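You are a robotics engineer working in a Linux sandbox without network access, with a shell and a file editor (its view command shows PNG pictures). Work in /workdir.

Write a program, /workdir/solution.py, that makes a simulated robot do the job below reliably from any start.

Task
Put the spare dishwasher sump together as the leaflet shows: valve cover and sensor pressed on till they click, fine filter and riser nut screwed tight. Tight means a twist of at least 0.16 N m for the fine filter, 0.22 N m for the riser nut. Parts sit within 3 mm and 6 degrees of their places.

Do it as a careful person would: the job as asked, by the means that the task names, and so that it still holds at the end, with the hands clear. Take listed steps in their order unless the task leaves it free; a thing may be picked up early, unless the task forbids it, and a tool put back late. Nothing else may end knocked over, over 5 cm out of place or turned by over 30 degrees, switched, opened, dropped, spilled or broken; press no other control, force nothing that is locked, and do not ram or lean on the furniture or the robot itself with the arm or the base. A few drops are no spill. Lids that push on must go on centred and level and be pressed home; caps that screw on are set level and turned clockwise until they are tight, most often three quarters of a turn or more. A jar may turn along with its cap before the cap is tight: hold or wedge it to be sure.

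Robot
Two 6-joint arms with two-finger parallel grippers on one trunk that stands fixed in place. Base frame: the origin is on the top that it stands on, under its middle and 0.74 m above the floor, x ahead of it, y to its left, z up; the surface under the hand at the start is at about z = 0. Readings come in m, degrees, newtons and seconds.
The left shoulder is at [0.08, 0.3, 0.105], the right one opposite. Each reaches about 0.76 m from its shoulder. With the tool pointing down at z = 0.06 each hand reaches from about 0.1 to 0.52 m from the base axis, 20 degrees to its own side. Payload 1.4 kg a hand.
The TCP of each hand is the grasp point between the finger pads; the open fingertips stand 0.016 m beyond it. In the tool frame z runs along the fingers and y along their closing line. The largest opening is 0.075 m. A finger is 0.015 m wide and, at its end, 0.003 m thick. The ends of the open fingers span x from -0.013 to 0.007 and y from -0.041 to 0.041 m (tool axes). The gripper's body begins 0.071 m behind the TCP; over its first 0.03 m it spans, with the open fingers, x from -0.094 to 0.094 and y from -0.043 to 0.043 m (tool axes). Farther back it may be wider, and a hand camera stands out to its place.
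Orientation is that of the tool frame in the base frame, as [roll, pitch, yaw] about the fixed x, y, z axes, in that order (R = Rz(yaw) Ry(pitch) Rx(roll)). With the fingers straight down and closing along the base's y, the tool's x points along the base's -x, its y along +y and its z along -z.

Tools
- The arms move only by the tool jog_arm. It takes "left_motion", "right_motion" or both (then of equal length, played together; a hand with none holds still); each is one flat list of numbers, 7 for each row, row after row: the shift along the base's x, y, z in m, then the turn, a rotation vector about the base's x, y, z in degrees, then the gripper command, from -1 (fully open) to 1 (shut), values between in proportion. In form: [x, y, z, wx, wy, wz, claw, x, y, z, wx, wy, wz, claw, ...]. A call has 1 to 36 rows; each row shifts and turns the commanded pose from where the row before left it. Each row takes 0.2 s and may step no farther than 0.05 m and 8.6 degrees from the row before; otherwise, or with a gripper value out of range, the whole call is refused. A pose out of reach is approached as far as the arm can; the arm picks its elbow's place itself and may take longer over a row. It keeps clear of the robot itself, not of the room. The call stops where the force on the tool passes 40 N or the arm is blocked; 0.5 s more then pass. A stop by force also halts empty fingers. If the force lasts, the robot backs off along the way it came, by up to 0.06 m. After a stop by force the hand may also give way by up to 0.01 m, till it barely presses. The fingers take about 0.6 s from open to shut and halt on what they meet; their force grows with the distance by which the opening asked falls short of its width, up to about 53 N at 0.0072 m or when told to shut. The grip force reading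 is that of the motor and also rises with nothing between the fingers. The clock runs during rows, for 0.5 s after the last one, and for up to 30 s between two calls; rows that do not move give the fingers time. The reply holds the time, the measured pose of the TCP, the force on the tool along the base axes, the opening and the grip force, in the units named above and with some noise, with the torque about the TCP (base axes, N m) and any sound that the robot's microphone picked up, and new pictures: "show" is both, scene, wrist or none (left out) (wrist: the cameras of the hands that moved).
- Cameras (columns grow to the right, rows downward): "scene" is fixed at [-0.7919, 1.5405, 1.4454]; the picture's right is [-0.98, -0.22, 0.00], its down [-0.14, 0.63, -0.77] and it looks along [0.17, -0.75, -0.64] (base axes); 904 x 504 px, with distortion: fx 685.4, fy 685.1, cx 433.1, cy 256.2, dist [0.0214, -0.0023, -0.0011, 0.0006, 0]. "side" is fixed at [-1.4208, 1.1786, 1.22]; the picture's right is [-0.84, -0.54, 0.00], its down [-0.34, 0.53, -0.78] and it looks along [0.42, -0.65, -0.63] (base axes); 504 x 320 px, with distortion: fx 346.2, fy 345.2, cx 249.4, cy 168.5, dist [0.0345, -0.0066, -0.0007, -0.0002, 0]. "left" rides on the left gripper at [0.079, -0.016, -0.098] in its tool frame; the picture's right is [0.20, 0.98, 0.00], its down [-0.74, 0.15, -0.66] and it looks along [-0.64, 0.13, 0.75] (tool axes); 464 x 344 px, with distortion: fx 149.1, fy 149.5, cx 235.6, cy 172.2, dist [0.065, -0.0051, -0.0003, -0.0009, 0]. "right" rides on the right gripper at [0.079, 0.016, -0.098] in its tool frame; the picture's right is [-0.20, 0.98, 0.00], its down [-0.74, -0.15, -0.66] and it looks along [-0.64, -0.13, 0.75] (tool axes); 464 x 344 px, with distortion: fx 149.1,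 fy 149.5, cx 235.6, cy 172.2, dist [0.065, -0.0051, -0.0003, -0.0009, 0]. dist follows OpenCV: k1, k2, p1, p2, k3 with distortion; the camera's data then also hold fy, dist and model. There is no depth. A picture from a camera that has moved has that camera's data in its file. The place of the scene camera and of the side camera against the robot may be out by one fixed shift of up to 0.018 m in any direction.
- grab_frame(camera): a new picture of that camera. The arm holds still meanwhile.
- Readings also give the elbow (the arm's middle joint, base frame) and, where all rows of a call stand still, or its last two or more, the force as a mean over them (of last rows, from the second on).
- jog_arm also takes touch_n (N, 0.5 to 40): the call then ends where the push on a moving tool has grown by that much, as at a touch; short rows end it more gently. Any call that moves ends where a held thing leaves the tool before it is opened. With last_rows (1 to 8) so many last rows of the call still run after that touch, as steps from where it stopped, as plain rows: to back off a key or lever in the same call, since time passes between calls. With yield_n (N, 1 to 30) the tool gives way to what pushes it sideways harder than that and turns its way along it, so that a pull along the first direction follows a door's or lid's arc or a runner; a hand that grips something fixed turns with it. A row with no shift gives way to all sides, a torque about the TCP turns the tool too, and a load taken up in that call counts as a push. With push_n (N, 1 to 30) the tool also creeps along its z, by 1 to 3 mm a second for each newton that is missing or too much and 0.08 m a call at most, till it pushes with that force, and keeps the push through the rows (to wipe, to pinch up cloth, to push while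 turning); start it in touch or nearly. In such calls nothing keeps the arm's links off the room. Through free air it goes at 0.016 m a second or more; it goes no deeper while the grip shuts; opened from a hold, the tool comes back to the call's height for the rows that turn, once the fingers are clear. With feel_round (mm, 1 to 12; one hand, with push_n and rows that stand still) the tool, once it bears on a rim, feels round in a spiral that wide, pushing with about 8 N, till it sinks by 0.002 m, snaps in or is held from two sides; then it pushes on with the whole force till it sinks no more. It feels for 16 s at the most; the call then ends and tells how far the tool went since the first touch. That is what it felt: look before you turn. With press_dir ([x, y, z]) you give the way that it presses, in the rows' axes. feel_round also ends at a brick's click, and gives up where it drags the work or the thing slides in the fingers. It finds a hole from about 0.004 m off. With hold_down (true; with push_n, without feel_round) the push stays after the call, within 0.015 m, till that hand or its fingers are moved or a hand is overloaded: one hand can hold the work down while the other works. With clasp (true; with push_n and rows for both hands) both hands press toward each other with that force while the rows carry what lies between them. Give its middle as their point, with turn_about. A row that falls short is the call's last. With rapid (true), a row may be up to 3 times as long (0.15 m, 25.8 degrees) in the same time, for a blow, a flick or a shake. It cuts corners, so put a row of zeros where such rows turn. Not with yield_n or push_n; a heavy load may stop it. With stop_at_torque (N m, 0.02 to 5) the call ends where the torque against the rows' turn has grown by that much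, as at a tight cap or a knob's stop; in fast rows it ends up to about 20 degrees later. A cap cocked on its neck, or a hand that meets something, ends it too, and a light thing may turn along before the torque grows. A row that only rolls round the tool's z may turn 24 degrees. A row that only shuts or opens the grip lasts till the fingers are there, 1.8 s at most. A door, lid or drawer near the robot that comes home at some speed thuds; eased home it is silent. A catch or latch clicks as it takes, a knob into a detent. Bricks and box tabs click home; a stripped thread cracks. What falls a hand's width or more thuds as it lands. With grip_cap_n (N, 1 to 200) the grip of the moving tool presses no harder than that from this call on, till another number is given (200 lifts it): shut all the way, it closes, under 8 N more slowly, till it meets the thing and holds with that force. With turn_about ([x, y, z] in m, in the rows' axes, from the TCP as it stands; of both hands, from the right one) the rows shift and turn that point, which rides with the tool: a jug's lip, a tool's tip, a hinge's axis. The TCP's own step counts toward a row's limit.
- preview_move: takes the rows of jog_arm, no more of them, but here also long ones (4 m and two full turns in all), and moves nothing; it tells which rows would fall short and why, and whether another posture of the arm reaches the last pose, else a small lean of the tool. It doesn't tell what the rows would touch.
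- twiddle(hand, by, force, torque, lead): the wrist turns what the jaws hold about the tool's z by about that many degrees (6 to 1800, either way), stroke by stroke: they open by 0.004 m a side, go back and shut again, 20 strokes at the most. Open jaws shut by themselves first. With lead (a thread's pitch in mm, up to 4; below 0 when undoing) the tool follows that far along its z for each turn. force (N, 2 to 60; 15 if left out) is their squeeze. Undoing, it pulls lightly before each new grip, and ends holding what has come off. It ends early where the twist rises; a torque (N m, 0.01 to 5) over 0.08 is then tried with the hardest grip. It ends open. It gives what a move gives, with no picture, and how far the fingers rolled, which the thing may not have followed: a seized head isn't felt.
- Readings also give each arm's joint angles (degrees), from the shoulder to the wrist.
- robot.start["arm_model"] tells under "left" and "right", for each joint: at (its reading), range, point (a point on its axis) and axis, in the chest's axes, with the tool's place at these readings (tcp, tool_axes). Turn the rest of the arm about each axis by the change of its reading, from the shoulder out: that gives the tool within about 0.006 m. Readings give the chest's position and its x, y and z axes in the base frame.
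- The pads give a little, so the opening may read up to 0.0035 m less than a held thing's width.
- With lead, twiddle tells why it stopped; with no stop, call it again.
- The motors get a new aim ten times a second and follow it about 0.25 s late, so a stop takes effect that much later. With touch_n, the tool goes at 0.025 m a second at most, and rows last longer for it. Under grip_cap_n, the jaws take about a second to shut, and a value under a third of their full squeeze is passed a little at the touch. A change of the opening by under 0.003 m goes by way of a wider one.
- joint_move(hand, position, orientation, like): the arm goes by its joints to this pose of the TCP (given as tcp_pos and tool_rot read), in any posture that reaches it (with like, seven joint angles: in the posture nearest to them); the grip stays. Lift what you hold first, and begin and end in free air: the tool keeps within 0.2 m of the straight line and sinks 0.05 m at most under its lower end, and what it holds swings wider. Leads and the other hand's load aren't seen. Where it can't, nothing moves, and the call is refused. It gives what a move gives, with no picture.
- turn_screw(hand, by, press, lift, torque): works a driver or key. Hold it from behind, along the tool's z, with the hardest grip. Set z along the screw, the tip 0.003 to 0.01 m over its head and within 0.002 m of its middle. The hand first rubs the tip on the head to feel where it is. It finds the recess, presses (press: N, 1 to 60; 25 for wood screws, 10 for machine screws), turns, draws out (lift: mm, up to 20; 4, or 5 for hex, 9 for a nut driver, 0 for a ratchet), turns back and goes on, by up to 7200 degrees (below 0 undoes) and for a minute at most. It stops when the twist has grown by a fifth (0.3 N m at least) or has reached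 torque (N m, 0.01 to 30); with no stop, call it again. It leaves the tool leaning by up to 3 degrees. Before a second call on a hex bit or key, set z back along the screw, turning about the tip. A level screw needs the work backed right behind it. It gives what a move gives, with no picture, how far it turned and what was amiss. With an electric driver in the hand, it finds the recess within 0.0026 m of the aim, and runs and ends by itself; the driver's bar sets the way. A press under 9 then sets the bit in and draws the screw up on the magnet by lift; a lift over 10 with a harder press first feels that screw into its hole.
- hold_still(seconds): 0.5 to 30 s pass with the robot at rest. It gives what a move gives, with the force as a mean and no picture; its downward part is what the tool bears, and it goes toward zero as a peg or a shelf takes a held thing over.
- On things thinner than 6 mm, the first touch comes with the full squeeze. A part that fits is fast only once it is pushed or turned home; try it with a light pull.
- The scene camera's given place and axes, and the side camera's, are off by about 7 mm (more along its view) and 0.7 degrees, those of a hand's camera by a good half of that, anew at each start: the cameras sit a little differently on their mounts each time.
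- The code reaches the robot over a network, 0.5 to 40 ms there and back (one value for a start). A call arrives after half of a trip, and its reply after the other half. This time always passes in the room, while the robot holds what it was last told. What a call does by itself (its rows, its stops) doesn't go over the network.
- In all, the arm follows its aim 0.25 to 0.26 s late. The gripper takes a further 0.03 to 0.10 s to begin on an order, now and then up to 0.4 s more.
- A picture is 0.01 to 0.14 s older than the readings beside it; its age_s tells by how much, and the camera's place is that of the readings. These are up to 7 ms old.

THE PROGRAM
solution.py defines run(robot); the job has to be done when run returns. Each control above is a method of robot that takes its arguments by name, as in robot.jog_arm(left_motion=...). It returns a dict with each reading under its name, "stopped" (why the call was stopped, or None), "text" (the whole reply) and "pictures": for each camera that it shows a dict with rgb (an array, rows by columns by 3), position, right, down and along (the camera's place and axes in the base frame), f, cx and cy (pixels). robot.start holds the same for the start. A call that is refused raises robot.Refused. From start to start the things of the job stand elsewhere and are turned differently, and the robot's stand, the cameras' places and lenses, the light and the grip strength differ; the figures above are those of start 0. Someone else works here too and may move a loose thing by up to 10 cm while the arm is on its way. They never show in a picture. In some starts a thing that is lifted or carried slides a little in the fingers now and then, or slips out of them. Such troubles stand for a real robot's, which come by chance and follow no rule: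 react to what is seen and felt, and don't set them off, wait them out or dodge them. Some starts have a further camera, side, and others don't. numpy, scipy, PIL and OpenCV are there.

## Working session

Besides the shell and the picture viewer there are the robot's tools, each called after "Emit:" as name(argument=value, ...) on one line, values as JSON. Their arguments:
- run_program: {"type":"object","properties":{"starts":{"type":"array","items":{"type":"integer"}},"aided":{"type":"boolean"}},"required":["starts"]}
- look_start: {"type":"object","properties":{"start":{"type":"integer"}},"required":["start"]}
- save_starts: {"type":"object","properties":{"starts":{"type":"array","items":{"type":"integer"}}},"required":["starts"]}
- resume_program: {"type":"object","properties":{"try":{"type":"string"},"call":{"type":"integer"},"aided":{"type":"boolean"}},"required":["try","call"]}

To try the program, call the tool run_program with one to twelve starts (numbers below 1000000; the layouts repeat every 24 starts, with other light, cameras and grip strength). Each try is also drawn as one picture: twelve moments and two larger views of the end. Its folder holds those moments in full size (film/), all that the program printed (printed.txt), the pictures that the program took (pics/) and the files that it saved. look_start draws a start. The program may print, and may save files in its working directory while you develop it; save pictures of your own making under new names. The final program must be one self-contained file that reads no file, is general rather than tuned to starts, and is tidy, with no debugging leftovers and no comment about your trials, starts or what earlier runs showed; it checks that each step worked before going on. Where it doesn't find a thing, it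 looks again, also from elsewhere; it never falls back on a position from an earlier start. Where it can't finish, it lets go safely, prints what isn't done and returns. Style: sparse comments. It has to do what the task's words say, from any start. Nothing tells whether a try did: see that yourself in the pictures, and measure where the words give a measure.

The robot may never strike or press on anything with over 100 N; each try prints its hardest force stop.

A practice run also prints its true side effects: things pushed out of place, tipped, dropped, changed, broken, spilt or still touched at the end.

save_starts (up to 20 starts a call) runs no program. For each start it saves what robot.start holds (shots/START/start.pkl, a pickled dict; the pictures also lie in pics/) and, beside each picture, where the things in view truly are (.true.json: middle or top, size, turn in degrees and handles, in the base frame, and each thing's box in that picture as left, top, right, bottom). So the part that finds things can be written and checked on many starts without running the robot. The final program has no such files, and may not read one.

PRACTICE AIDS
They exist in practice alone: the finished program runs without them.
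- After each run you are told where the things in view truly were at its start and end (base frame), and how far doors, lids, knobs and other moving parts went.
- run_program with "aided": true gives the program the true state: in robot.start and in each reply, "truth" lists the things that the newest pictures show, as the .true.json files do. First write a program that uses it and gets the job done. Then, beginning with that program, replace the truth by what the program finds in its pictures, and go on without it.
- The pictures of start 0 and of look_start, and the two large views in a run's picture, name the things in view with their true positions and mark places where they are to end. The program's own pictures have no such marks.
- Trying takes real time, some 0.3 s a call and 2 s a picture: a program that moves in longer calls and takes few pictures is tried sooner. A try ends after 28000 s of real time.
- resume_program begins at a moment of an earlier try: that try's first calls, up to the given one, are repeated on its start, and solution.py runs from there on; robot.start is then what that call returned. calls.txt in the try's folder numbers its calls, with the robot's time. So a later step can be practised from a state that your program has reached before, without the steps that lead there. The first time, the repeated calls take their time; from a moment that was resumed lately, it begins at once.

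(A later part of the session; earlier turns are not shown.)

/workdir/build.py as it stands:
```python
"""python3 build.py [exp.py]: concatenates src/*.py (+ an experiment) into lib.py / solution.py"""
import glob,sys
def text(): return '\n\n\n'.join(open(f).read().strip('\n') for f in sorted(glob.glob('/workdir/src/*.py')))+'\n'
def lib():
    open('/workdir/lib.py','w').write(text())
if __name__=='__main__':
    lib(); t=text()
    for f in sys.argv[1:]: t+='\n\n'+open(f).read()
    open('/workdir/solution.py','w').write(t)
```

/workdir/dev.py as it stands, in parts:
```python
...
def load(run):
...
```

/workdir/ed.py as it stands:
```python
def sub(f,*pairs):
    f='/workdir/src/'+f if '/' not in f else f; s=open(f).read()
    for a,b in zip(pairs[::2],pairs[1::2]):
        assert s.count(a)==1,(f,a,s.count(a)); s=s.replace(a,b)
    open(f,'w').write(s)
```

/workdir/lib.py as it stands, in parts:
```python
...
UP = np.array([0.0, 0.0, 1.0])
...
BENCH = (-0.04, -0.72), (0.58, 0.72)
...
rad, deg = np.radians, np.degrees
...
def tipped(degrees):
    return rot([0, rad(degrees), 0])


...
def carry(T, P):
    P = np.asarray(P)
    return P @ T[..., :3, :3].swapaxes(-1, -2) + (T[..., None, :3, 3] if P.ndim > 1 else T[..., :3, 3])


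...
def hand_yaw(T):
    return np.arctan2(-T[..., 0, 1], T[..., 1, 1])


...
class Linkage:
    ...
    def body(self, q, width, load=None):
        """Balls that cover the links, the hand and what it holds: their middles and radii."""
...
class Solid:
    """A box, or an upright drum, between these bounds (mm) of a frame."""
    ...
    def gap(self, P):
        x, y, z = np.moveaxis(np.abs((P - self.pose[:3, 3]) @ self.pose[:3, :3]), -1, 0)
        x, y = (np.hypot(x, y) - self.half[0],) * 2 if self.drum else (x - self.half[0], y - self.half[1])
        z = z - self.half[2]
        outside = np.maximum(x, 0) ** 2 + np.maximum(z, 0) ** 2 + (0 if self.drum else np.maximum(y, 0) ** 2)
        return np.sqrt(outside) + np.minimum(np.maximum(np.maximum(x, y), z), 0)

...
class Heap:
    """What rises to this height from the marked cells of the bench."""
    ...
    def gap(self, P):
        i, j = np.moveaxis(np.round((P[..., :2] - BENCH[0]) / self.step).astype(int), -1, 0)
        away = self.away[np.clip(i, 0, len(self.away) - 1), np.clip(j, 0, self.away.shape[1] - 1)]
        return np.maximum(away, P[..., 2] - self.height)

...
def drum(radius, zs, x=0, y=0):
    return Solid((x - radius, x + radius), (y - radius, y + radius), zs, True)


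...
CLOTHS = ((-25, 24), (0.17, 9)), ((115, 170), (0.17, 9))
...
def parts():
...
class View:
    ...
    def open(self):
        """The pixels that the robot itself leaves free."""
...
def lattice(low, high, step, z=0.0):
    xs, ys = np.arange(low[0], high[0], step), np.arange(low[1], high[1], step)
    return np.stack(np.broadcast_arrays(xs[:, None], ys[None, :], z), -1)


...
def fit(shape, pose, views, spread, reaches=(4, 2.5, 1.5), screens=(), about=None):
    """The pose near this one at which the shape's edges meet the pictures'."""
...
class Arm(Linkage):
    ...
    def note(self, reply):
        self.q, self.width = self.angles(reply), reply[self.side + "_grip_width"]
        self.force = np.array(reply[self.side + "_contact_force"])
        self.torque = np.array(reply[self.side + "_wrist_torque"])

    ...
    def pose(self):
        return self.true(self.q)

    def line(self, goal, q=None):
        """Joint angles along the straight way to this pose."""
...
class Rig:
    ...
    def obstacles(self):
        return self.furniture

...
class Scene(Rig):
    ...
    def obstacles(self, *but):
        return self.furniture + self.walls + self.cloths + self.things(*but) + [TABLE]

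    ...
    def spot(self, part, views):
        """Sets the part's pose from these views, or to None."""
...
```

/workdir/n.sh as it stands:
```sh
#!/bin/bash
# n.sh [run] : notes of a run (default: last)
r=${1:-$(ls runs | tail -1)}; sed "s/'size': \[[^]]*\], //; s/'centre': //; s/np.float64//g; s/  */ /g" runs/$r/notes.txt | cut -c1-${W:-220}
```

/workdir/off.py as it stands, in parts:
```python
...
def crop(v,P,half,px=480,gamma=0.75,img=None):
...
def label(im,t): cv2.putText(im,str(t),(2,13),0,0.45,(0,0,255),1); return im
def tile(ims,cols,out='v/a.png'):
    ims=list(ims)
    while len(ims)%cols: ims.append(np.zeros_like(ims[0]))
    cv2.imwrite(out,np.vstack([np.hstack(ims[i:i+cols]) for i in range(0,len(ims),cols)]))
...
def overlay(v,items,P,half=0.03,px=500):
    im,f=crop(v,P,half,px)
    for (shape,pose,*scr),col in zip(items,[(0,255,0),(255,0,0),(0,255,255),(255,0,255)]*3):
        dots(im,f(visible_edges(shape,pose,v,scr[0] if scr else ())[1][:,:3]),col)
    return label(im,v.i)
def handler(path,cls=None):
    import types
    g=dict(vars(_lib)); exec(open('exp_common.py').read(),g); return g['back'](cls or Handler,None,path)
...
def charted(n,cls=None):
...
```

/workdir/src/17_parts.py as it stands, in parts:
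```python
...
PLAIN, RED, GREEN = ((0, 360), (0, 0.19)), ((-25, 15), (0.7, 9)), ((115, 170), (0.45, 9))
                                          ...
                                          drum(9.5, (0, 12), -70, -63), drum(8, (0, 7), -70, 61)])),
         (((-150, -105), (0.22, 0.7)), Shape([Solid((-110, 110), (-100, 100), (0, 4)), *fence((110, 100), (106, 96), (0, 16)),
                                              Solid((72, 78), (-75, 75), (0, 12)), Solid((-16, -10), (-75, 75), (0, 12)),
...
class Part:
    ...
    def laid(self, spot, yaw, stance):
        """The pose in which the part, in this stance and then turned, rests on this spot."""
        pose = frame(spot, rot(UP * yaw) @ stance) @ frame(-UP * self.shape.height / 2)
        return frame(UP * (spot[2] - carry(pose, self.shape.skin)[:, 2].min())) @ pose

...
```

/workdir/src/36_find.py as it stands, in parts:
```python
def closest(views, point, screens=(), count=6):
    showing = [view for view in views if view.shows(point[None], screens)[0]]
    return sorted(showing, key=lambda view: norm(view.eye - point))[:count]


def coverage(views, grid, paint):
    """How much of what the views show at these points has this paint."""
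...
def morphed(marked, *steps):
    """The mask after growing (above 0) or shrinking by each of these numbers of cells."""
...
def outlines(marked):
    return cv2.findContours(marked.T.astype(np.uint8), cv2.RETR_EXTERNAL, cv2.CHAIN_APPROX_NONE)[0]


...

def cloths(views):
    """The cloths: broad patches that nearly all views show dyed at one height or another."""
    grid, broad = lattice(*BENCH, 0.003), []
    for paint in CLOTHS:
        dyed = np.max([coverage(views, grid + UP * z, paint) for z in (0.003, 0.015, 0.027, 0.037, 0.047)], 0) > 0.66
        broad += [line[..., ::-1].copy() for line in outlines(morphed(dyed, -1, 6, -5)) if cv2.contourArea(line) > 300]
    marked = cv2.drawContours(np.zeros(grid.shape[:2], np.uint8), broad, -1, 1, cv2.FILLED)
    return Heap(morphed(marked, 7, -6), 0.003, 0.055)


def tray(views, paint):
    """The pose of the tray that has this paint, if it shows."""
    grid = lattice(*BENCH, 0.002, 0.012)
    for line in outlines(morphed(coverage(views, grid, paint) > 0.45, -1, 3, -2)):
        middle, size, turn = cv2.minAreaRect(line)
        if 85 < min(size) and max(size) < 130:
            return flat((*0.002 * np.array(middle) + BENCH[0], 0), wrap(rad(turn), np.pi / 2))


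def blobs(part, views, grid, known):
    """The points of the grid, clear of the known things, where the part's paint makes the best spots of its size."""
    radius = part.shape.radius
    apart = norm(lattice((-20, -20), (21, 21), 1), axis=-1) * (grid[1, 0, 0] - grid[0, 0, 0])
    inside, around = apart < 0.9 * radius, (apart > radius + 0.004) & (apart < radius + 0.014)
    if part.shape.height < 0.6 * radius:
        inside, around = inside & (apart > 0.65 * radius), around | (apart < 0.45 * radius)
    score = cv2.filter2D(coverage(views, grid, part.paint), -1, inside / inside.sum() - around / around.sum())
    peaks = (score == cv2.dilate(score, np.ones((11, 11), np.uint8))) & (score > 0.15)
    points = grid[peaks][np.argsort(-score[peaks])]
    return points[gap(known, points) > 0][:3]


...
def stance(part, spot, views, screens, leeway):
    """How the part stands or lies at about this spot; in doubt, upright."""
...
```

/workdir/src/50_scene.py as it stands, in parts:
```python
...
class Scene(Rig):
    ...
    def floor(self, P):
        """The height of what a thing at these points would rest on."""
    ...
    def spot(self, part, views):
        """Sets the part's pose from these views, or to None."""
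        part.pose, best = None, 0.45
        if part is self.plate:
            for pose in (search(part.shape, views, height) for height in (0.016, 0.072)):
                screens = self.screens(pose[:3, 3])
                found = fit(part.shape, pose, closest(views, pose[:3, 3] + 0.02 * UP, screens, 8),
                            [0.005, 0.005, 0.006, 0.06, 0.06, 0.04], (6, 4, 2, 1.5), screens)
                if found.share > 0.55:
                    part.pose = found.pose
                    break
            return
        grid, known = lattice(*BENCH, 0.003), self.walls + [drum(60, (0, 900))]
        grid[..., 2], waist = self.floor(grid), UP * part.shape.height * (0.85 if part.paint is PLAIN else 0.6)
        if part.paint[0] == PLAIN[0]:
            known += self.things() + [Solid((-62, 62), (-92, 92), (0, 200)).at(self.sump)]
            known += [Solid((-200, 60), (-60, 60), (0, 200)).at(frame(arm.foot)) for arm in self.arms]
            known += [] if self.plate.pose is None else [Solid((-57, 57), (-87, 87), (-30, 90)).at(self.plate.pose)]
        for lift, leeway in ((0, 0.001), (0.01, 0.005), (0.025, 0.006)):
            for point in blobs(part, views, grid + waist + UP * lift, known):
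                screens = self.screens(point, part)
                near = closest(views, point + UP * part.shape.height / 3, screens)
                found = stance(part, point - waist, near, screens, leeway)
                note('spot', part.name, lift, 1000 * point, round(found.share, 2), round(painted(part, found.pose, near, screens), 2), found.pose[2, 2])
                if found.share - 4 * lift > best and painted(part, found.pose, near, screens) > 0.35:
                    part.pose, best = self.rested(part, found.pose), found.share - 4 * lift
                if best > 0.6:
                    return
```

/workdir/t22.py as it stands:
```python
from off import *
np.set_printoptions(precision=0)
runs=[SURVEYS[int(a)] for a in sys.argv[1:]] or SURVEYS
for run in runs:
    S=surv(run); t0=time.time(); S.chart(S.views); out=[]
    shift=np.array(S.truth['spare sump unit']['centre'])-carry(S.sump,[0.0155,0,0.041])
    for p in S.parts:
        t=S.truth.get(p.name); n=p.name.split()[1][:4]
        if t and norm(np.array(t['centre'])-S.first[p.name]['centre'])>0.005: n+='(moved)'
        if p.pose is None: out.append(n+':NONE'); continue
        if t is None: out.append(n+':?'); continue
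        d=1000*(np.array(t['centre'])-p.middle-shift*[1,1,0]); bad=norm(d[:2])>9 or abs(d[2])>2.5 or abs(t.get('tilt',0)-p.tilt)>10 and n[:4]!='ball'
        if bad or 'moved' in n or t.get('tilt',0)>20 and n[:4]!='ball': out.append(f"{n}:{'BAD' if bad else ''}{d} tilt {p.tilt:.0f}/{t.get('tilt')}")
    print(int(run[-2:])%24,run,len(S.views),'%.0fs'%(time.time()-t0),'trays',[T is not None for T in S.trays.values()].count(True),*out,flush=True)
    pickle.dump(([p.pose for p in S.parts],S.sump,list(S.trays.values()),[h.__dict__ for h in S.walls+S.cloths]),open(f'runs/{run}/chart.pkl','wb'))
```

View /workdir/v/a.png

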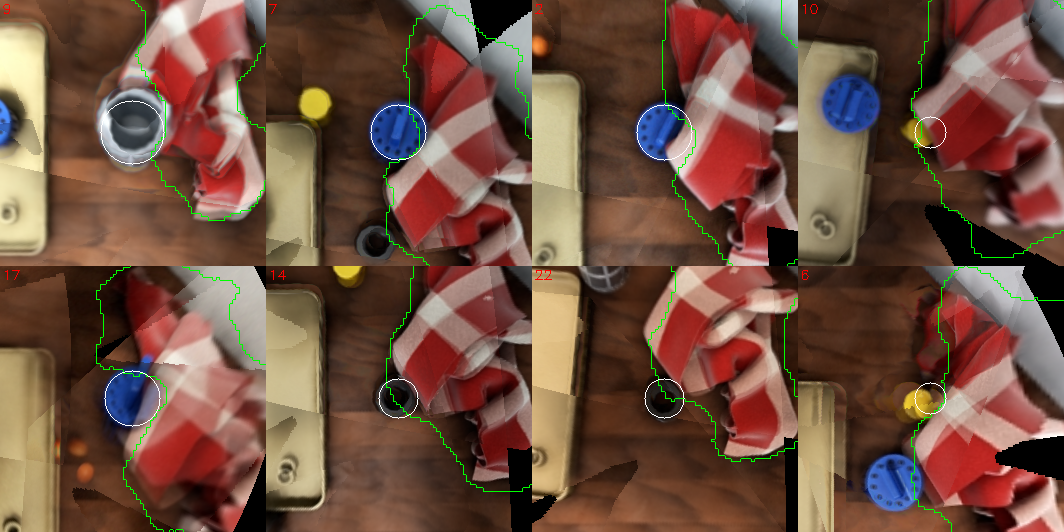

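```bash
cd /workdir; python3 - <<'E'
s=open('src/36_find.py').read()
a,b=s.index('def cloths'),s.index('def tray')
s=s[:a]+'''def cloths(views):
    grid = lattice(*BENCH, 0.003, 0.03)
    dyed = [morphed(coverage(views, grid, paint) > 0.35, -1, 5, -4) for paint in CLOTHS]
    broad = [line[..., ::-1].copy() for marked in dyed for line in outlines(marked) if cv2.contourArea(line) > 400]
    marked = cv2.drawContours(np.zeros(grid.shape[:2], np.uint8), broad, -1, 1, cv2.FILLED)
    return Heap(morphed(marked, 9, -9), 0.003, 0.055)


'''+s[b:]
open('src/36_find.py','w').write(s)
E
export OMP_NUM_THREADS=1 OPENBLAS_NUM_THREADS=1; (python3 t22.py $(seq 0 11) > /tmp/a.txt 2>&1 & sleep 3; python3 t22.py $(seq 12 23) > /tmp/b.txt 2>&1; wait); cat /tmp/a.txt /tmp/b.txt | cut -c1-200;  W=170 ./n.sh 025_start28 | awk '$1>=85' | head -40;  W=170 ./n.sh 025_start33 | awk '$1>=85' | head -50
```

```text
0 008_start24 34 14s trays 2
1 026_start25 34 14s trays 2
2 008_start26 34 17s trays 2
3 024_start27 34 14s trays 2
4 025_start28 34 18s trays 2 sens:[-0. -1. -0.] tilt 92/90 filt:NONE
5 024_start29 34 14s trays 2 filt(moved):BAD[ 65. -10.   0.] tilt 0/0
6 008_start30 34 15s trays 2
7 025_start31 34 15s trays 2
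8 025_start32 33 20s trays 2 filt:BAD[ -59. -277.    9.] tilt 89/0
9 025_start33 34 21s trays 2 sens:[-1.  1.  0.] tilt 180/180 stra(moved):NONE
10 025_start34 34 16s trays 2 filt(moved):[-4. -1.  0.] tilt 0/0
11 026_start35 34 18s trays 2
12 026_start36 34 14s trays 2
13 026_start37 34 14s trays 2
14 008_start38 34 14s trays 2 sens:[-5. -2. -0.] tilt 92/90
15 026_start39 34 14s trays 2
16 026_start40 34 15s trays 2 sens:BAD[-4.  0. -2.] tilt 180/90
17 008_start41 34 19s trays 2
18 026_start42 27 14s trays 2
19 026_start43 34 19s trays 2
20 026_start44 34 21s trays 1 sens:[-0. -0. -0.] tilt 93/90 filt:BAD[ -23. -244.    8.] tilt 90/0
21 026_start45 34 15s trays 2
22 026_start46 34 14s trays 2
23 026_start47 33 14s trays 2
85 hover valve ball 1 [ 1.3 -1.7 0. 0. 0. -0. ]
87 down [ 0. -1.3 0.1 -3.4 1.2 -1.1]
92 grip 0.0144 28 [ 0. -0.7 -0.8 -0.7 -0.7 2.8]
94 inhand 0.67 [ 0.1 0.4 0.2 -1.2 0.8 -0.2] 0.0144 (array([-9.5, 2.7, 0.9]), 6)
96 inhand 1 [-0.1 0.1 -0.3 -0.7 -0.8 -0. ] 0.0144 (array([-10.9, 1.7, 1.5]), 6)
96 sump 0.95 [ 0.3 -0.2 0.3 -0.8 1.2 0.5]
99 in [-1.1 0.4 -0.2 -1.1 0.4 -1.8] [-0.4 -0.2 0.5]
102 sump 0.91 [ 0.3 -0.4 0.4 -0.9 0.6 -1.7]
102 place valve ball 1 [ 0.1 -0.4 0.6 1.4 0.4 -0. ] {[0.243, 0.177, 0.048], 'tilt': 33} 0.52
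102 KEEP
102 KEEP
102 extract 0.7619 0.03074 -15
105 hover water sensor 0.94 [ 0.6 -0.9 -0. -0.1 0. 2.9]
111 down [-0.2 -0.7 -4.5 -7.9 4.8 3. ]
115 grip 0.018 36.7 [-0.1 0.8 0.8 4.3 3.6 -0.8]
119 setdown [-0.4 -0.7 -0.7 0.4 -1. 1.8] water sensor {[0.246, -0.006, 0.012], 'tilt': 89}
127 find water sensor (array([253.2, -7.7, 12. ]), (89.24005820648786))
127 KEEP
129 hover water sensor 0.97 [-1.3 -3.8 -0.4 0.1 -0.1 -6.7]
135 down [ 0.8 0.3 -1.5 -5.6 2.6 -2.3]
138 grip 0.0146 38.7 [-0.3 -0.5 0.6 1. -2.8 5.5]
140 inhand 0.88 [ -0.9 0.2 -0.1 -2. -21.5 -1. ] 0.0146 (array([-5.9, 5.4, -0.1]), 90)
142 inhand 0.82 [ -0.7 -0. 0.1 -3.6 -19.8 -2.8] 0.0146 (array([-5.3, 3.6, -0.5]), 8)
145 setdown [ -1. -1.4 6. -18.6 -7.9 3.9] water sensor {[0.214, -0.037, 0.018], 'tilt': 5}
147 END 459 81
85 inhand 1 [-0.3 0.5 0. -0.2 -0.1 0. ] 0.0143 (array([ 3.3, -3.2, 1.3]), 4)
85 sump 0.95 [-0. 1.1 0.3 1.1 -0.4 1.2]
87 in [ 0.3 -0.1 -0.4 -1.7 -1.1 -1. ] [-2.1 0.7 -0.3]
90 sump 0.95 [-0.2 0.2 0.3 0.7 -0.3 -1.6]
90 place valve ball 1 [ 0.2 -0.1 0.7 0.4 0.8 -0. ] {[0.306, 0.179, 0.048], 'tilt': 30} 0.68
90 KEEP
90 KEEP
93 hover water sensor 0.93 [ 0.5 0.5 0. -0. -0. -0. ]
95 down [ 1.9 -1.7 -56. -55.6 -42.4 20.3]
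96 TROUBLE water sensor the fingers came down on something
96 KEEP
102 find_sump 0.87 [ 0.2 -0.5 0.5 4.5 1.6 -3.1]
110 find water sensor (array([175.8, -40.6, 9.5]), (179.9994135793078))
110 KEEP
113 hover water sensor 0.74 [ 0.3 0.4 0. -0. 0. -0. ]
115 down [ 2.4 -1.8 -55. -46.3 -33.9 22.5]
116 TROUBLE water sensor the fingers came down on something
116 KEEP
122 find_sump 0.87 [-0.1 0.2 0.2 2.7 2. -0.3]
130 find water sensor (array([175.8, -40.6, 9.5]), (179.99921038029927))
130 KEEP
133 hover water sensor 0.88 [ 1.5 0.1 0.1 -0. -0. 0. ]
135 down [ 3. -2. -37.9 -7. -15.1 3. ]
136 TROUBLE water sensor the fingers came down on something
136 KEEP
142 find_sump 0.88 [-0.1 0.1 -0.2 2.5 1. -1.3]
150 find water sensor (array([176.6, -40.7, 9.5]), (179.99885696798268))
150 KEEP
153 hover water sensor 0.98 [ 0.3 -0.1 0.1 -0. -0.1 -0. ]
155 down [ 2. -1.6 -36.9 -12.1 -10.2 -0.3]
156 TROUBLE water sensor the fingers came down on something
156 KEEP
162 find_sump 0.88 [0. 0. 0.1 0.6 1.1 1.7]
170 find water sensor (array([175.7, -40.4, 9.5]), (179.999750619163))
170 KEEP
173 hover water sensor 0.76 [ 1.5 -0.4 0.1 -0. -0. -0. ]
178 down [ 0.3 -0.4 -17.6 -3.8 -4.4 2.5]
181 grip 0.0146 32.4 [ 0.5 -3.5 -3.8 -10.9 -15.5 21. ]
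183 inhand 0.78 [ -1. -0.9 -0.6 14.2 -14.2 4.8] 0.0146 (array([ 3.4, 0.7, -1.5]), 179)
185 inhand 0.18 [-0.8 -0.2 -0.2 1.9 5.2 0.3] 0.0146 (array([ 5.5, 0.8, -0.6]), 95)
185 TROUBLE water sensor it has slipped in the fingers
185 KEEP
189 setdown [ 0.6 0.8 2.8 -0.5 -0.5 -4.5] water sensor {[0.163, -0.039, 0.012], 'tilt': 178}
197 find water sensor (array([156.1, -36.5, 9.5]), (179.99992070929179))
202 find_sump 0.86 [-0.3 0. 0. 1.1 -0.1 -1.4]
202 KEEP
205 hover water sensor 0.9 [ 0.7 -0.5 0.1 0. -0.1 0. ]
208 down [ 0.5 0.1 -2.3 -6.1 6.2 -1.1]
212 grip 0.0143 33.3 [ 0.7 -0.3 -3.1 -1.6 -4.6 1.8]
214 inhand 0.94 [ 1.8 -0.2 0.3 8.4 1.1 3.4] 0.0143 (array([ 4. , -1. , -1.5]), 175)
```

```bash
cd /workdir; cat > t27.py <<'E'
from off import *
np.set_printoptions(precision=1)
def show(run,st,calls):
    S=handler(f'runs/{run}/state_{st}.pkl',Job); L=pickle.load(open(f'runs/{run}/log.pkl','rb')); C=pickle.load(open(f'runs/{run}/calls.pkl','rb')); np.set_printoptions(precision=1)
    for i in calls:
        a=S.arms[0 if 'left_motion' in C[i][1] else 1]; a.note(L[i]); m,r=a.body(a.q,a.width); obs=S.obstacles(S.parts[2]); g=np.array([o.gap(m)-r for o in obs])[:,10:]
        k=np.argsort(g.min(0))[:3]; T=a.pose
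        print(i,a.side[0],1000*T[:3,3],'pitch %.0f'%deg(np.arcsin(T[2,0])),'yaw %.0f'%deg(hand_yaw(T)),'F',a.force,'Tq',100*a.torque,[(int(j),int(g[:,j].argmin()),round(1000*g[:,j].min(),1)) for j in k],'low',(1000*(m[:,2]-r))[10:25].min().round(1),(L[i]['stopped'] or '')[:20])
    return S
S=show('025_start28',127,range(133,147)); print(len(S.obstacles(S.parts[2])),[(p.name,1000*p.middle) for p in S.parts if p.pose is not None and p.pose[1,3]<0.1],[1000*T[:3,3] for T in S.trays.values()])
print(W:=open('runs/025_start33/notes.txt').read().count('setdown'))
E
python3 t27.py | sed 's/np.float64//g'; W=150 ./n.sh 025_start33 | awk '$1>=214' | grep -a "down\|inhand\|find w\|TROU" | head -24
```

```text
133 r [246.9 -21.6  37.5] pitch -38 yaw 59 F [ 0.2  3.2 -0.2] Tq [ 3.  6. -1.] [(26, 20, (17.2)), (25, 20, (17.2)), (19, 20, (17.2))] low 34.7 
134 r [245.9 -20.6  37.5] pitch -38 yaw 59 F [2.  0.6 1.3] Tq [-4.  7.  0.] [(26, 20, (17.1)), (25, 20, (17.1)), (19, 20, (17.3))] low 34.4 
135 r [245.  -21.9  23.7] pitch -39 yaw 59 F [ 0.9  1.  -0.1] Tq [ 0.  3. -1.] [(20, 20, (3.4)), (19, 20, (3.4)), (25, 20, (3.4))] low 20.2 
136 r [244.8 -22.4  21.7] pitch -38 yaw 59 F [ 0.1  0.1 -0.5] Tq [-4.  0. -4.] [(20, 20, (1.4)), (19, 20, (1.4)), (25, 20, (1.5))] low 19.2 
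137 r [246.  -22.1  21.6] pitch -38 yaw 59 F [-0.8 -0.6 -0.7] Tq [-3. -5.  0.] [(20, 20, (1.3)), (19, 20, (1.3)), (25, 20, (1.4))] low 19.3 
138 r [246.  -21.1  21.6] pitch -38 yaw 59 F [-0.3 -0.4  0. ] Tq [-1.  2.  1.] [(20, 20, (1.3)), (19, 20, (1.3)), (25, 20, (1.3))] low 19.3 
139 r [245.9 -20.7  51.7] pitch -38 yaw 59 F [ 0.2 -1.  -0.7] Tq [ 0. -1. -1.] [(20, 20, (31.3)), (19, 20, (31.3)), (25, 20, (31.4))] low 50.1 
140 r [245.9 -20.7  51.7] pitch -38 yaw 59 F [-0.6  0.3 -0.3] Tq [4. 0. 1.] [(20, 20, (31.3)), (19, 20, (31.3)), (25, 20, (31.4))] low 50.1 
141 r [212.9 -41.5  62.1] pitch 44 yaw -165 F [-0.1  0.1  0.3] Tq [-2.  0.  0.] [(0, 0, (-18.2)), (12, 0, (17.4)), (11, 0, (29.0))] low 41.1 
142 r [213.  -41.5  62.1] pitch 44 yaw -165 F [-0.6  0.  -0.5] Tq [-1.  1. -1.] [(0, 0, (-18.0)), (12, 0, (17.4)), (11, 0, (29.0))] low 41.1 
143 r [212.  -41.4  38.4] pitch 47 yaw -165 F [ 0.5 -0.7  0.7] Tq [-7.  3.  2.] [(0, 0, (-23.4)), (1, 39, (8.9)), (124, 49, (11.3))] low 11.5 
144 r [212.5 -42.7  32.6] pitch 47 yaw -165 F [-0.4 -1.   0.7] Tq [ 0. -3.  0.] [(0, 0, (-23.0)), (124, 49, (5.4)), (123, 49, (5.5))] low 5.7 stopped in row 2 (ri
145 r [211.9 -43.3  33.1] pitch 48 yaw -165 F [-0.2 -0.7  0. ] Tq [-6. -1.  0.] [(0, 0, (-24.3)), (116, 49, (5.4)), (1, 49, (5.5))] low 5.5 stopped in row 1 (ri
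146 r [212.4 -42.5  33.3] pitch 48 yaw -165 F [-0.4  0.3  0.6] Tq [-6. -3. -1.] [(0, 0, (-23.6)), (124, 49, (5.6)), (123, 49, (5.7))] low 5.8 
50 [('water sensor', array([253.2,  -7.7,  12. ])), ('valve cover', array([115.9,  -0.9,   8. ])), ('riser nut', array([412.4, -48. ,   9. ])), ('coarse strainer', array([ 404.3, -187. ,   25. ]))] [array([275., -44.,   0.]), array([281.2, 443.4,   0. ])]
5
214 inhand 0.94 [ 1.8 -0.2 0.3 8.4 1.1 3.4] 0.0143 (array([ 4. , -1. , -1.5]), 175)
216 inhand 0.61 [-1.8 0.2 -0.4 -0.1 37.9 0.8] 0.0143 (array([ 6.1, 0.9, -0.1]), 94)
218 setdown [ 0.3 0.5 0.6 10.3 3.7 2.6] water sensor {[0.164, -0.029, 0.008], 'tilt': 91}
226 find water sensor (array([159.2, -28.1, 8.4]), (93.25760144062417))
235 down [ 0.6 -0.6 -1.2 3.6 3.4 -0.9]
241 inhand 0.97 [-0.9 0.7 0.6 4.2 25.6 4.1] 0.0146 (array([ 4.6, -3.7, -0.6]), 90)
243 inhand 0.42 [ 1.2 -0.2 1.2 -0.7 57.8 -0.8] 0.0146 (array([ 3.9, -2.3, 0. ]), 8)
245 setdown [-0.8 -0.6 0.1 0.3 2.3 0.8] water sensor {[0.163, -0.022, 0.01], 'tilt': 11}
254 find water sensor (array([159.9, -20.5, 15.5]), (179.9991099144601))
258 down [-0.9 -0.3 -0.4 2.3 -0.1 3.6]
262 inhand 1 [ 0.2 -0.3 -0.5 10.5 -2.7 3.5] 0.0146 (array([ 4.1, -0.3, -6.2]), 1)
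264 inhand 0.45 [-1.4 -0.2 -0.5 -1.7 11.5 -1.8] 0.0146 (array([ 7.3, 7.1, -0.3]), 85)
267 setdown [-0.2 -0.3 0.3 4. 0.5 0.5] water sensor {[0.17, 0.037, 0.008], 'tilt': 85}
276 find water sensor (array([168.4, 35.6, 8.5]), (93.9838463778876))
283 down [-0.4 -1.2 -4.5 -7.8 1.1 -1.6]
289 inhand 0.6 [-1.5 -0.3 -0.2 -5.2 18.9 -4.5] 0.0146 (array([ 5.9, 3.4, -1.3]), 90)
291 inhand 0.24 [ 1.9 0.5 0.9 -4.6 17. -2.5] 0.0146 (array([ 4.3, 1.1, -2.5]), 6)
291 TROUBLE water sensor it has slipped in the fingers
296 setdown [ 0.2 1. 0.7 8.2 -2.4 0.9] water sensor {[0.164, 0.036, 0.008], 'tilt': 92}
305 find water sensor (array([159. , 36.8, 8.4]), (93.17580320184274))
```

```bash
cd /workdir; cat > t28.py <<'E'
from off import *
import lib; np.set_printoptions(precision=0)
lib.note=lambda *a: print('  ',*[round(x,2) if isinstance(x,float) else x for x in a])
ims=[]
for n,k in ((4,6),(8,6),(20,6),(16,2)):
    S=charted(n); p=S.parts[k]; P=S.where(p); print(n,1000*P,[None if T is None else 1000*T[:2,3] for T in S.trays.values()]); S.spot(p,S.views)
    g=lattice(P[:2]-0.15,P[:2]+0.15,0.001,0.061)[:300,:300]; c=coverage(S.views,g,p.paint); ims.append(cv2.cvtColor((255*c).astype(np.uint8),cv2.COLOR_GRAY2BGR))
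tile(ims,4)
E
python3 t28.py
```

```text
4 [280. -99.  38.] [array([275., -44.]), array([281., 444.])]
   spot fine filter 0 [ -40. -462.   57.] 0.27 0.28 0.06
   spot fine filter 0 [-40.  72.  57.] 0.23 0.44 -0.05
   spot fine filter 0 [365. 237.  57.] 0.48 0.0 -0.07
   spot fine filter 0.01 [ -40. -432.   67.] 0.25 0.16 -1.0
   spot fine filter 0.01 [56. 75. 67.] 0.18 0.47 -0.01
   spot fine filter 0.01 [311. 717.  67.] 0.14 0.76 0.01
   spot fine filter 0.03 [ -40. -399.   82.] 0.22 0.36 -0.0
   spot fine filter 0.03 [-40. 468.  82.] 0.28 0.8 -0.02
   spot fine filter 0.03 [62. 81. 82.] 0.17 0.38 -0.0
8 [ 318. -126.   38.] [array([292., -86.]), array([286., 391.])]
   spot fine filter 0 [-40. 438.  57.] 0.0 0.0 1.0
   spot fine filter 0 [371. 204.  57.] 0.33 0.8 0.01
   spot fine filter 0 [374. 147.  57.] 0.46 0.83 0.02
   spot fine filter 0.01 [365. 201.  67.] 0.32 0.28 -1.0
   spot fine filter 0.01 [ -4. 504.  67.] 0.37 0.0 -0.0
   spot fine filter 0.01 [404. 579.  67.] 0.15 0.57 0.01
   spot fine filter 0.03 [-40.  60.  82.] 0.3 0.52 -0.04
   spot fine filter 0.03 [ -1. 429.  82.] 0.0 0.0 1.0
   spot fine filter 0.03 [62. 81. 82.] 0.13 0.2 -1.0
20 [364. -83.  38.] [array([295., -83.]), None]
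   spot fine filter 0 [374. 213.  57.] 0.55 0.77 0.03
   spot fine filter 0 [467. -75.  57.] 0.25 0.32 -0.01
   spot fine filter 0 [383. 159.  57.] 0.76 0.67 0.01
16 [ 252. -123.   12.] [array([342., -63.]), array([340., 424.])]
   spot water sensor 0 [ 254. -123.   15.] 0.61 0.91 -1.0
```

View /workdir/v/a.png

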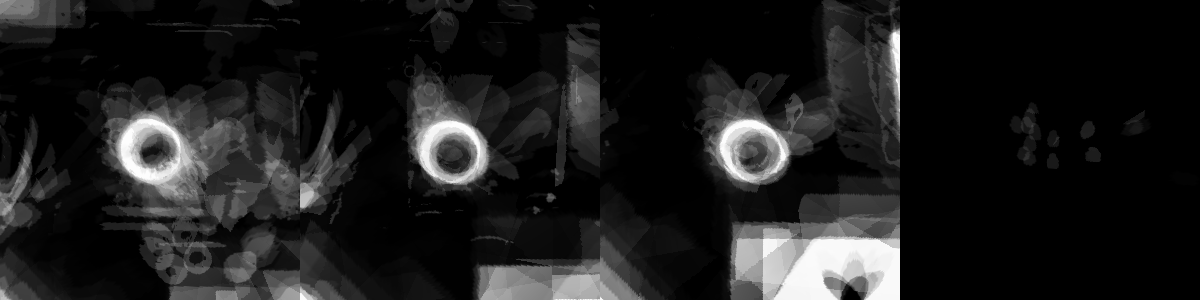

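```bash
cd /workdir; python3 - <<'E'
from ed import sub
sub('17_parts.py',"(0.22, 0.7))","(0.2, 0.9))")
sub('36_find.py','''def blobs(part, views, grid, known):
    """The points of the grid, clear of the known things, where the part's paint makes the best spots of its size."""
    radius = part.shape.radius
''','''def blobs(part, views, grid, known):
    """The spots of the grid, clear of the known things, over which the part's paint makes the best blots of its size."""
    radius, ring = part.shape.radius, part.paint in (RED, PLAIN)
''','''    inside, around = apart < 0.9 * radius, (apart > radius + 0.004) & (apart < radius + 0.014)
    if part.shape.height < 0.6 * radius:
        inside, around = inside & (apart > 0.65 * radius), around | (apart < 0.45 * radius)
    score = cv2.filter2D(coverage(views, grid, part.paint), -1, inside / inside.sum() - around / around.sum())
''','''    inside = (apart < 0.9 * radius) & (apart >= 0.65 * radius * ring)
    around = (apart > radius + 0.004) & (apart < radius + 0.014) | (apart < 0.45 * radius * (part.paint is RED))
    painted = coverage(views, grid + UP * part.shape.height * (0.9 if ring else 0.6), part.paint)
    score = cv2.filter2D(painted, -1, inside / inside.sum() - around / around.sum(), borderType=cv2.BORDER_REPLICATE)
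''',"    return points[gap(known, points) > 0][:3]","    return points[gap(known, points + 0.01 * UP) > 0.004][:4]")
sub('50_scene.py','''        grid[..., 2], waist = self.floor(grid), UP * part.shape.height * (0.85 if part.paint is PLAIN else 0.6)
''','''        grid[..., 2] = self.floor(grid)
''',"self.walls + [drum(60, (0, 900))]","self.walls + [drum(60, (0, 900)), Solid((-900, 0), (-900, 900), (0, 900))]",
'''blobs(part, views, grid + waist + UP * lift, known):
                screens = self.screens(point, part)
                near = closest(views, point + UP * part.shape.height / 3, screens)
                found = stance(part, point - waist, near, screens, leeway)
''','''blobs(part, views, grid + UP * lift, known):
                screens = self.screens(point, part)
                near = closest(views, point + UP * part.shape.height, screens)
                found = stance(part, point, near, screens, leeway)
                free = gap(known, carry(found.pose, UP * part.shape.height / 2)) > 0.004
''',"if found.share - 4 * lift > best and painted","if found.share - 4 * lift > best and free and painted")
E
cat > t29.py <<'E'
from off import *
S=charted(16); p=S.parts[2]; P=np.array([0.254,-0.123,0.004]); scr=S.screens(P,p); V=closest(S.views,P+UP*0.019,scr)
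for tilt in p.rests:
  for yaw in rad(range(0,360 if tilt==90 else 1,40)):
    f=fit(p.shape,p.laid(P,yaw,tipped(tilt)),V,[0.006,0.006,0.001,0.03,0.03,0.3],(6,3,2),scr); print(tilt,deg(yaw).round(),round(f.share,2),round(f.merit,1),1000*carry(f.pose,UP*0.0095))
tile([label(crop(v,P+UP*0.008,0.03,200)[0],v.i) for v in V],6)
E
python3 t29.py; python3 t28.py | grep -v "0.0[13] "| head -20; python3 t29.py >/dev/null
```

```text
0 0.0 0.34 -23.0 [ 253.9234 -122.7251   10.5601]
90 0.0 0.57 62.6 [ 252.8607 -122.5543   11.3914]
90 40.0 0.4 0.0 [ 252.9544 -123.4789   10.5866]
90 80.0 0.41 2.4 [ 255.6841 -124.6467   10.0325]
90 120.0 0.27 -59.6 [ 254.465  -123.321    13.3283]
90 160.0 0.37 -15.4 [ 254.1783 -121.5796   12.5597]
90 200.0 0.38 -9.4 [ 254.2057 -123.3242   12.5612]
90 240.0 0.32 -34.4 [ 254.9425 -122.8495   12.8653]
90 280.0 0.29 -51.4 [ 254.4062 -119.9437   11.4325]
90 320.0 0.34 -24.6 [ 253.7177 -121.4802   11.5029]
180 0.0 0.65 66.0 [ 255.2495 -122.6957   12.232 ]
4 [280. -99.  38.] [array([275., -44.]), array([281., 444.])]
   spot fine filter 0 [281. -96.   4.] 0.74 0.73 1.0
8 [ 318. -126.   38.] [array([292., -86.]), array([286., 391.])]
   spot fine filter 0 [ 320. -123.    4.] 0.75 0.62 1.0
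20 [364. -83.  38.] [array([295., -83.]), None]
   spot fine filter 0 [365. -81.   4.] 0.33 0.6 -1.0
   spot fine filter 0 [ 248. -444.    0.] 0.14 0.46 -0.03
   spot fine filter 0 [464. -75.   0.] 0.22 0.4 0.03
   spot fine filter 0 [467. 318.   0.] 0.34 0.67 -0.06
16 [ 252. -123.   12.] [array([342., -63.]), array([340., 424.])]
   spot water sensor 0 [ 254. -123.    4.] 0.61 0.91 -1.0
```

View /workdir/v/a.png

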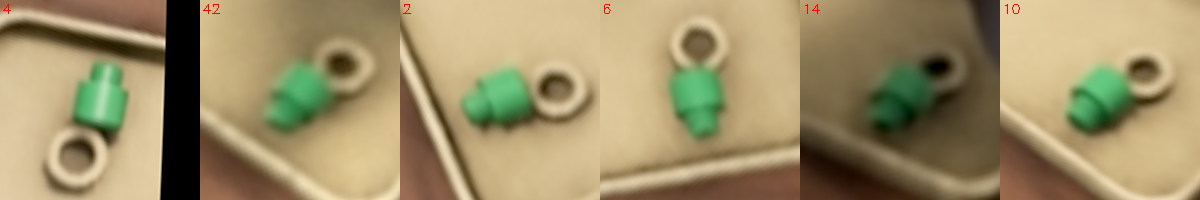

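```bash
cd /workdir; cat > t29.py <<'E'
from off import *
S=charted(16); p=S.parts[2]; P=np.array([0.254,-0.123,0.004]); scr=S.screens(P,p); V=closest(S.views,P+UP*0.019,scr); ims=[]
for tilt in (90,180):
    f=fit(p.shape,p.laid(P,0,tipped(tilt)),V,[0.006,0.006,0.001,0.03,0.03,0.3],(6,3,2),scr); g=fit(p.shape,f.pose,V,[0.003,0.003,0.001,0.05,0.05,0.1],(2,1.5),scr)
    print(f.share,g.share,g.merit,[round(fit(p.shape,g.pose,[v],[1e-5]*6,(1.5,),scr).share,2) for v in V],[round(fit(p.shape,g.pose,[v],[0.001]*3+[1e-5]*3,(2,1.5),scr).share,2) for v in V],[v.arm.side[0] for v in V])
    ims+=[overlay(v,[(p.shape,g.pose,scr)],P+UP*0.008,0.02,200) for v in V]
S=charted(20); p=S.parts[6]; P=np.array([0.365,-0.081,0.004]); scr=S.screens(P,p); V=closest(S.views,P+UP*0.067,scr)
for tilt in (0,180):
    g=fit(p.shape,p.laid(P,0,tipped(tilt)),V,[0.006,0.006,0.001,0.03,0.03,0.3],(6,3,2),scr); print(g.share,g.merit)
    ims+=[overlay(v,[(p.shape,g.pose,scr)],P+UP*0.035,0.06,200) for v in V]
tile(ims,6)
E
python3 t29.py | sed 's/np.float64//g'
```

```text
0.568733153638814 0.5844504021447721 68.79999999999998 [(0.53), (0.54), (0.7), (0.57), (0.64), (0.55)] [(0.54), (0.57), (0.74), (0.58), (0.65), (0.55)] ['r', 'l', 'r', 'r', 'r', 'r']
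0.6538461538461539 0.5900383141762452 49.599999999999994 [(0.65), (0.67), (0.56), (0.57), (0.59), (0.59)] [(0.62), (0.73), (0.58), (0.7), (0.57), (0.59)] ['r', 'l', 'r', 'r', 'r', 'r']
0.0549777117384844 -232.2
0.2921108742004264 -50.60000000000002
```

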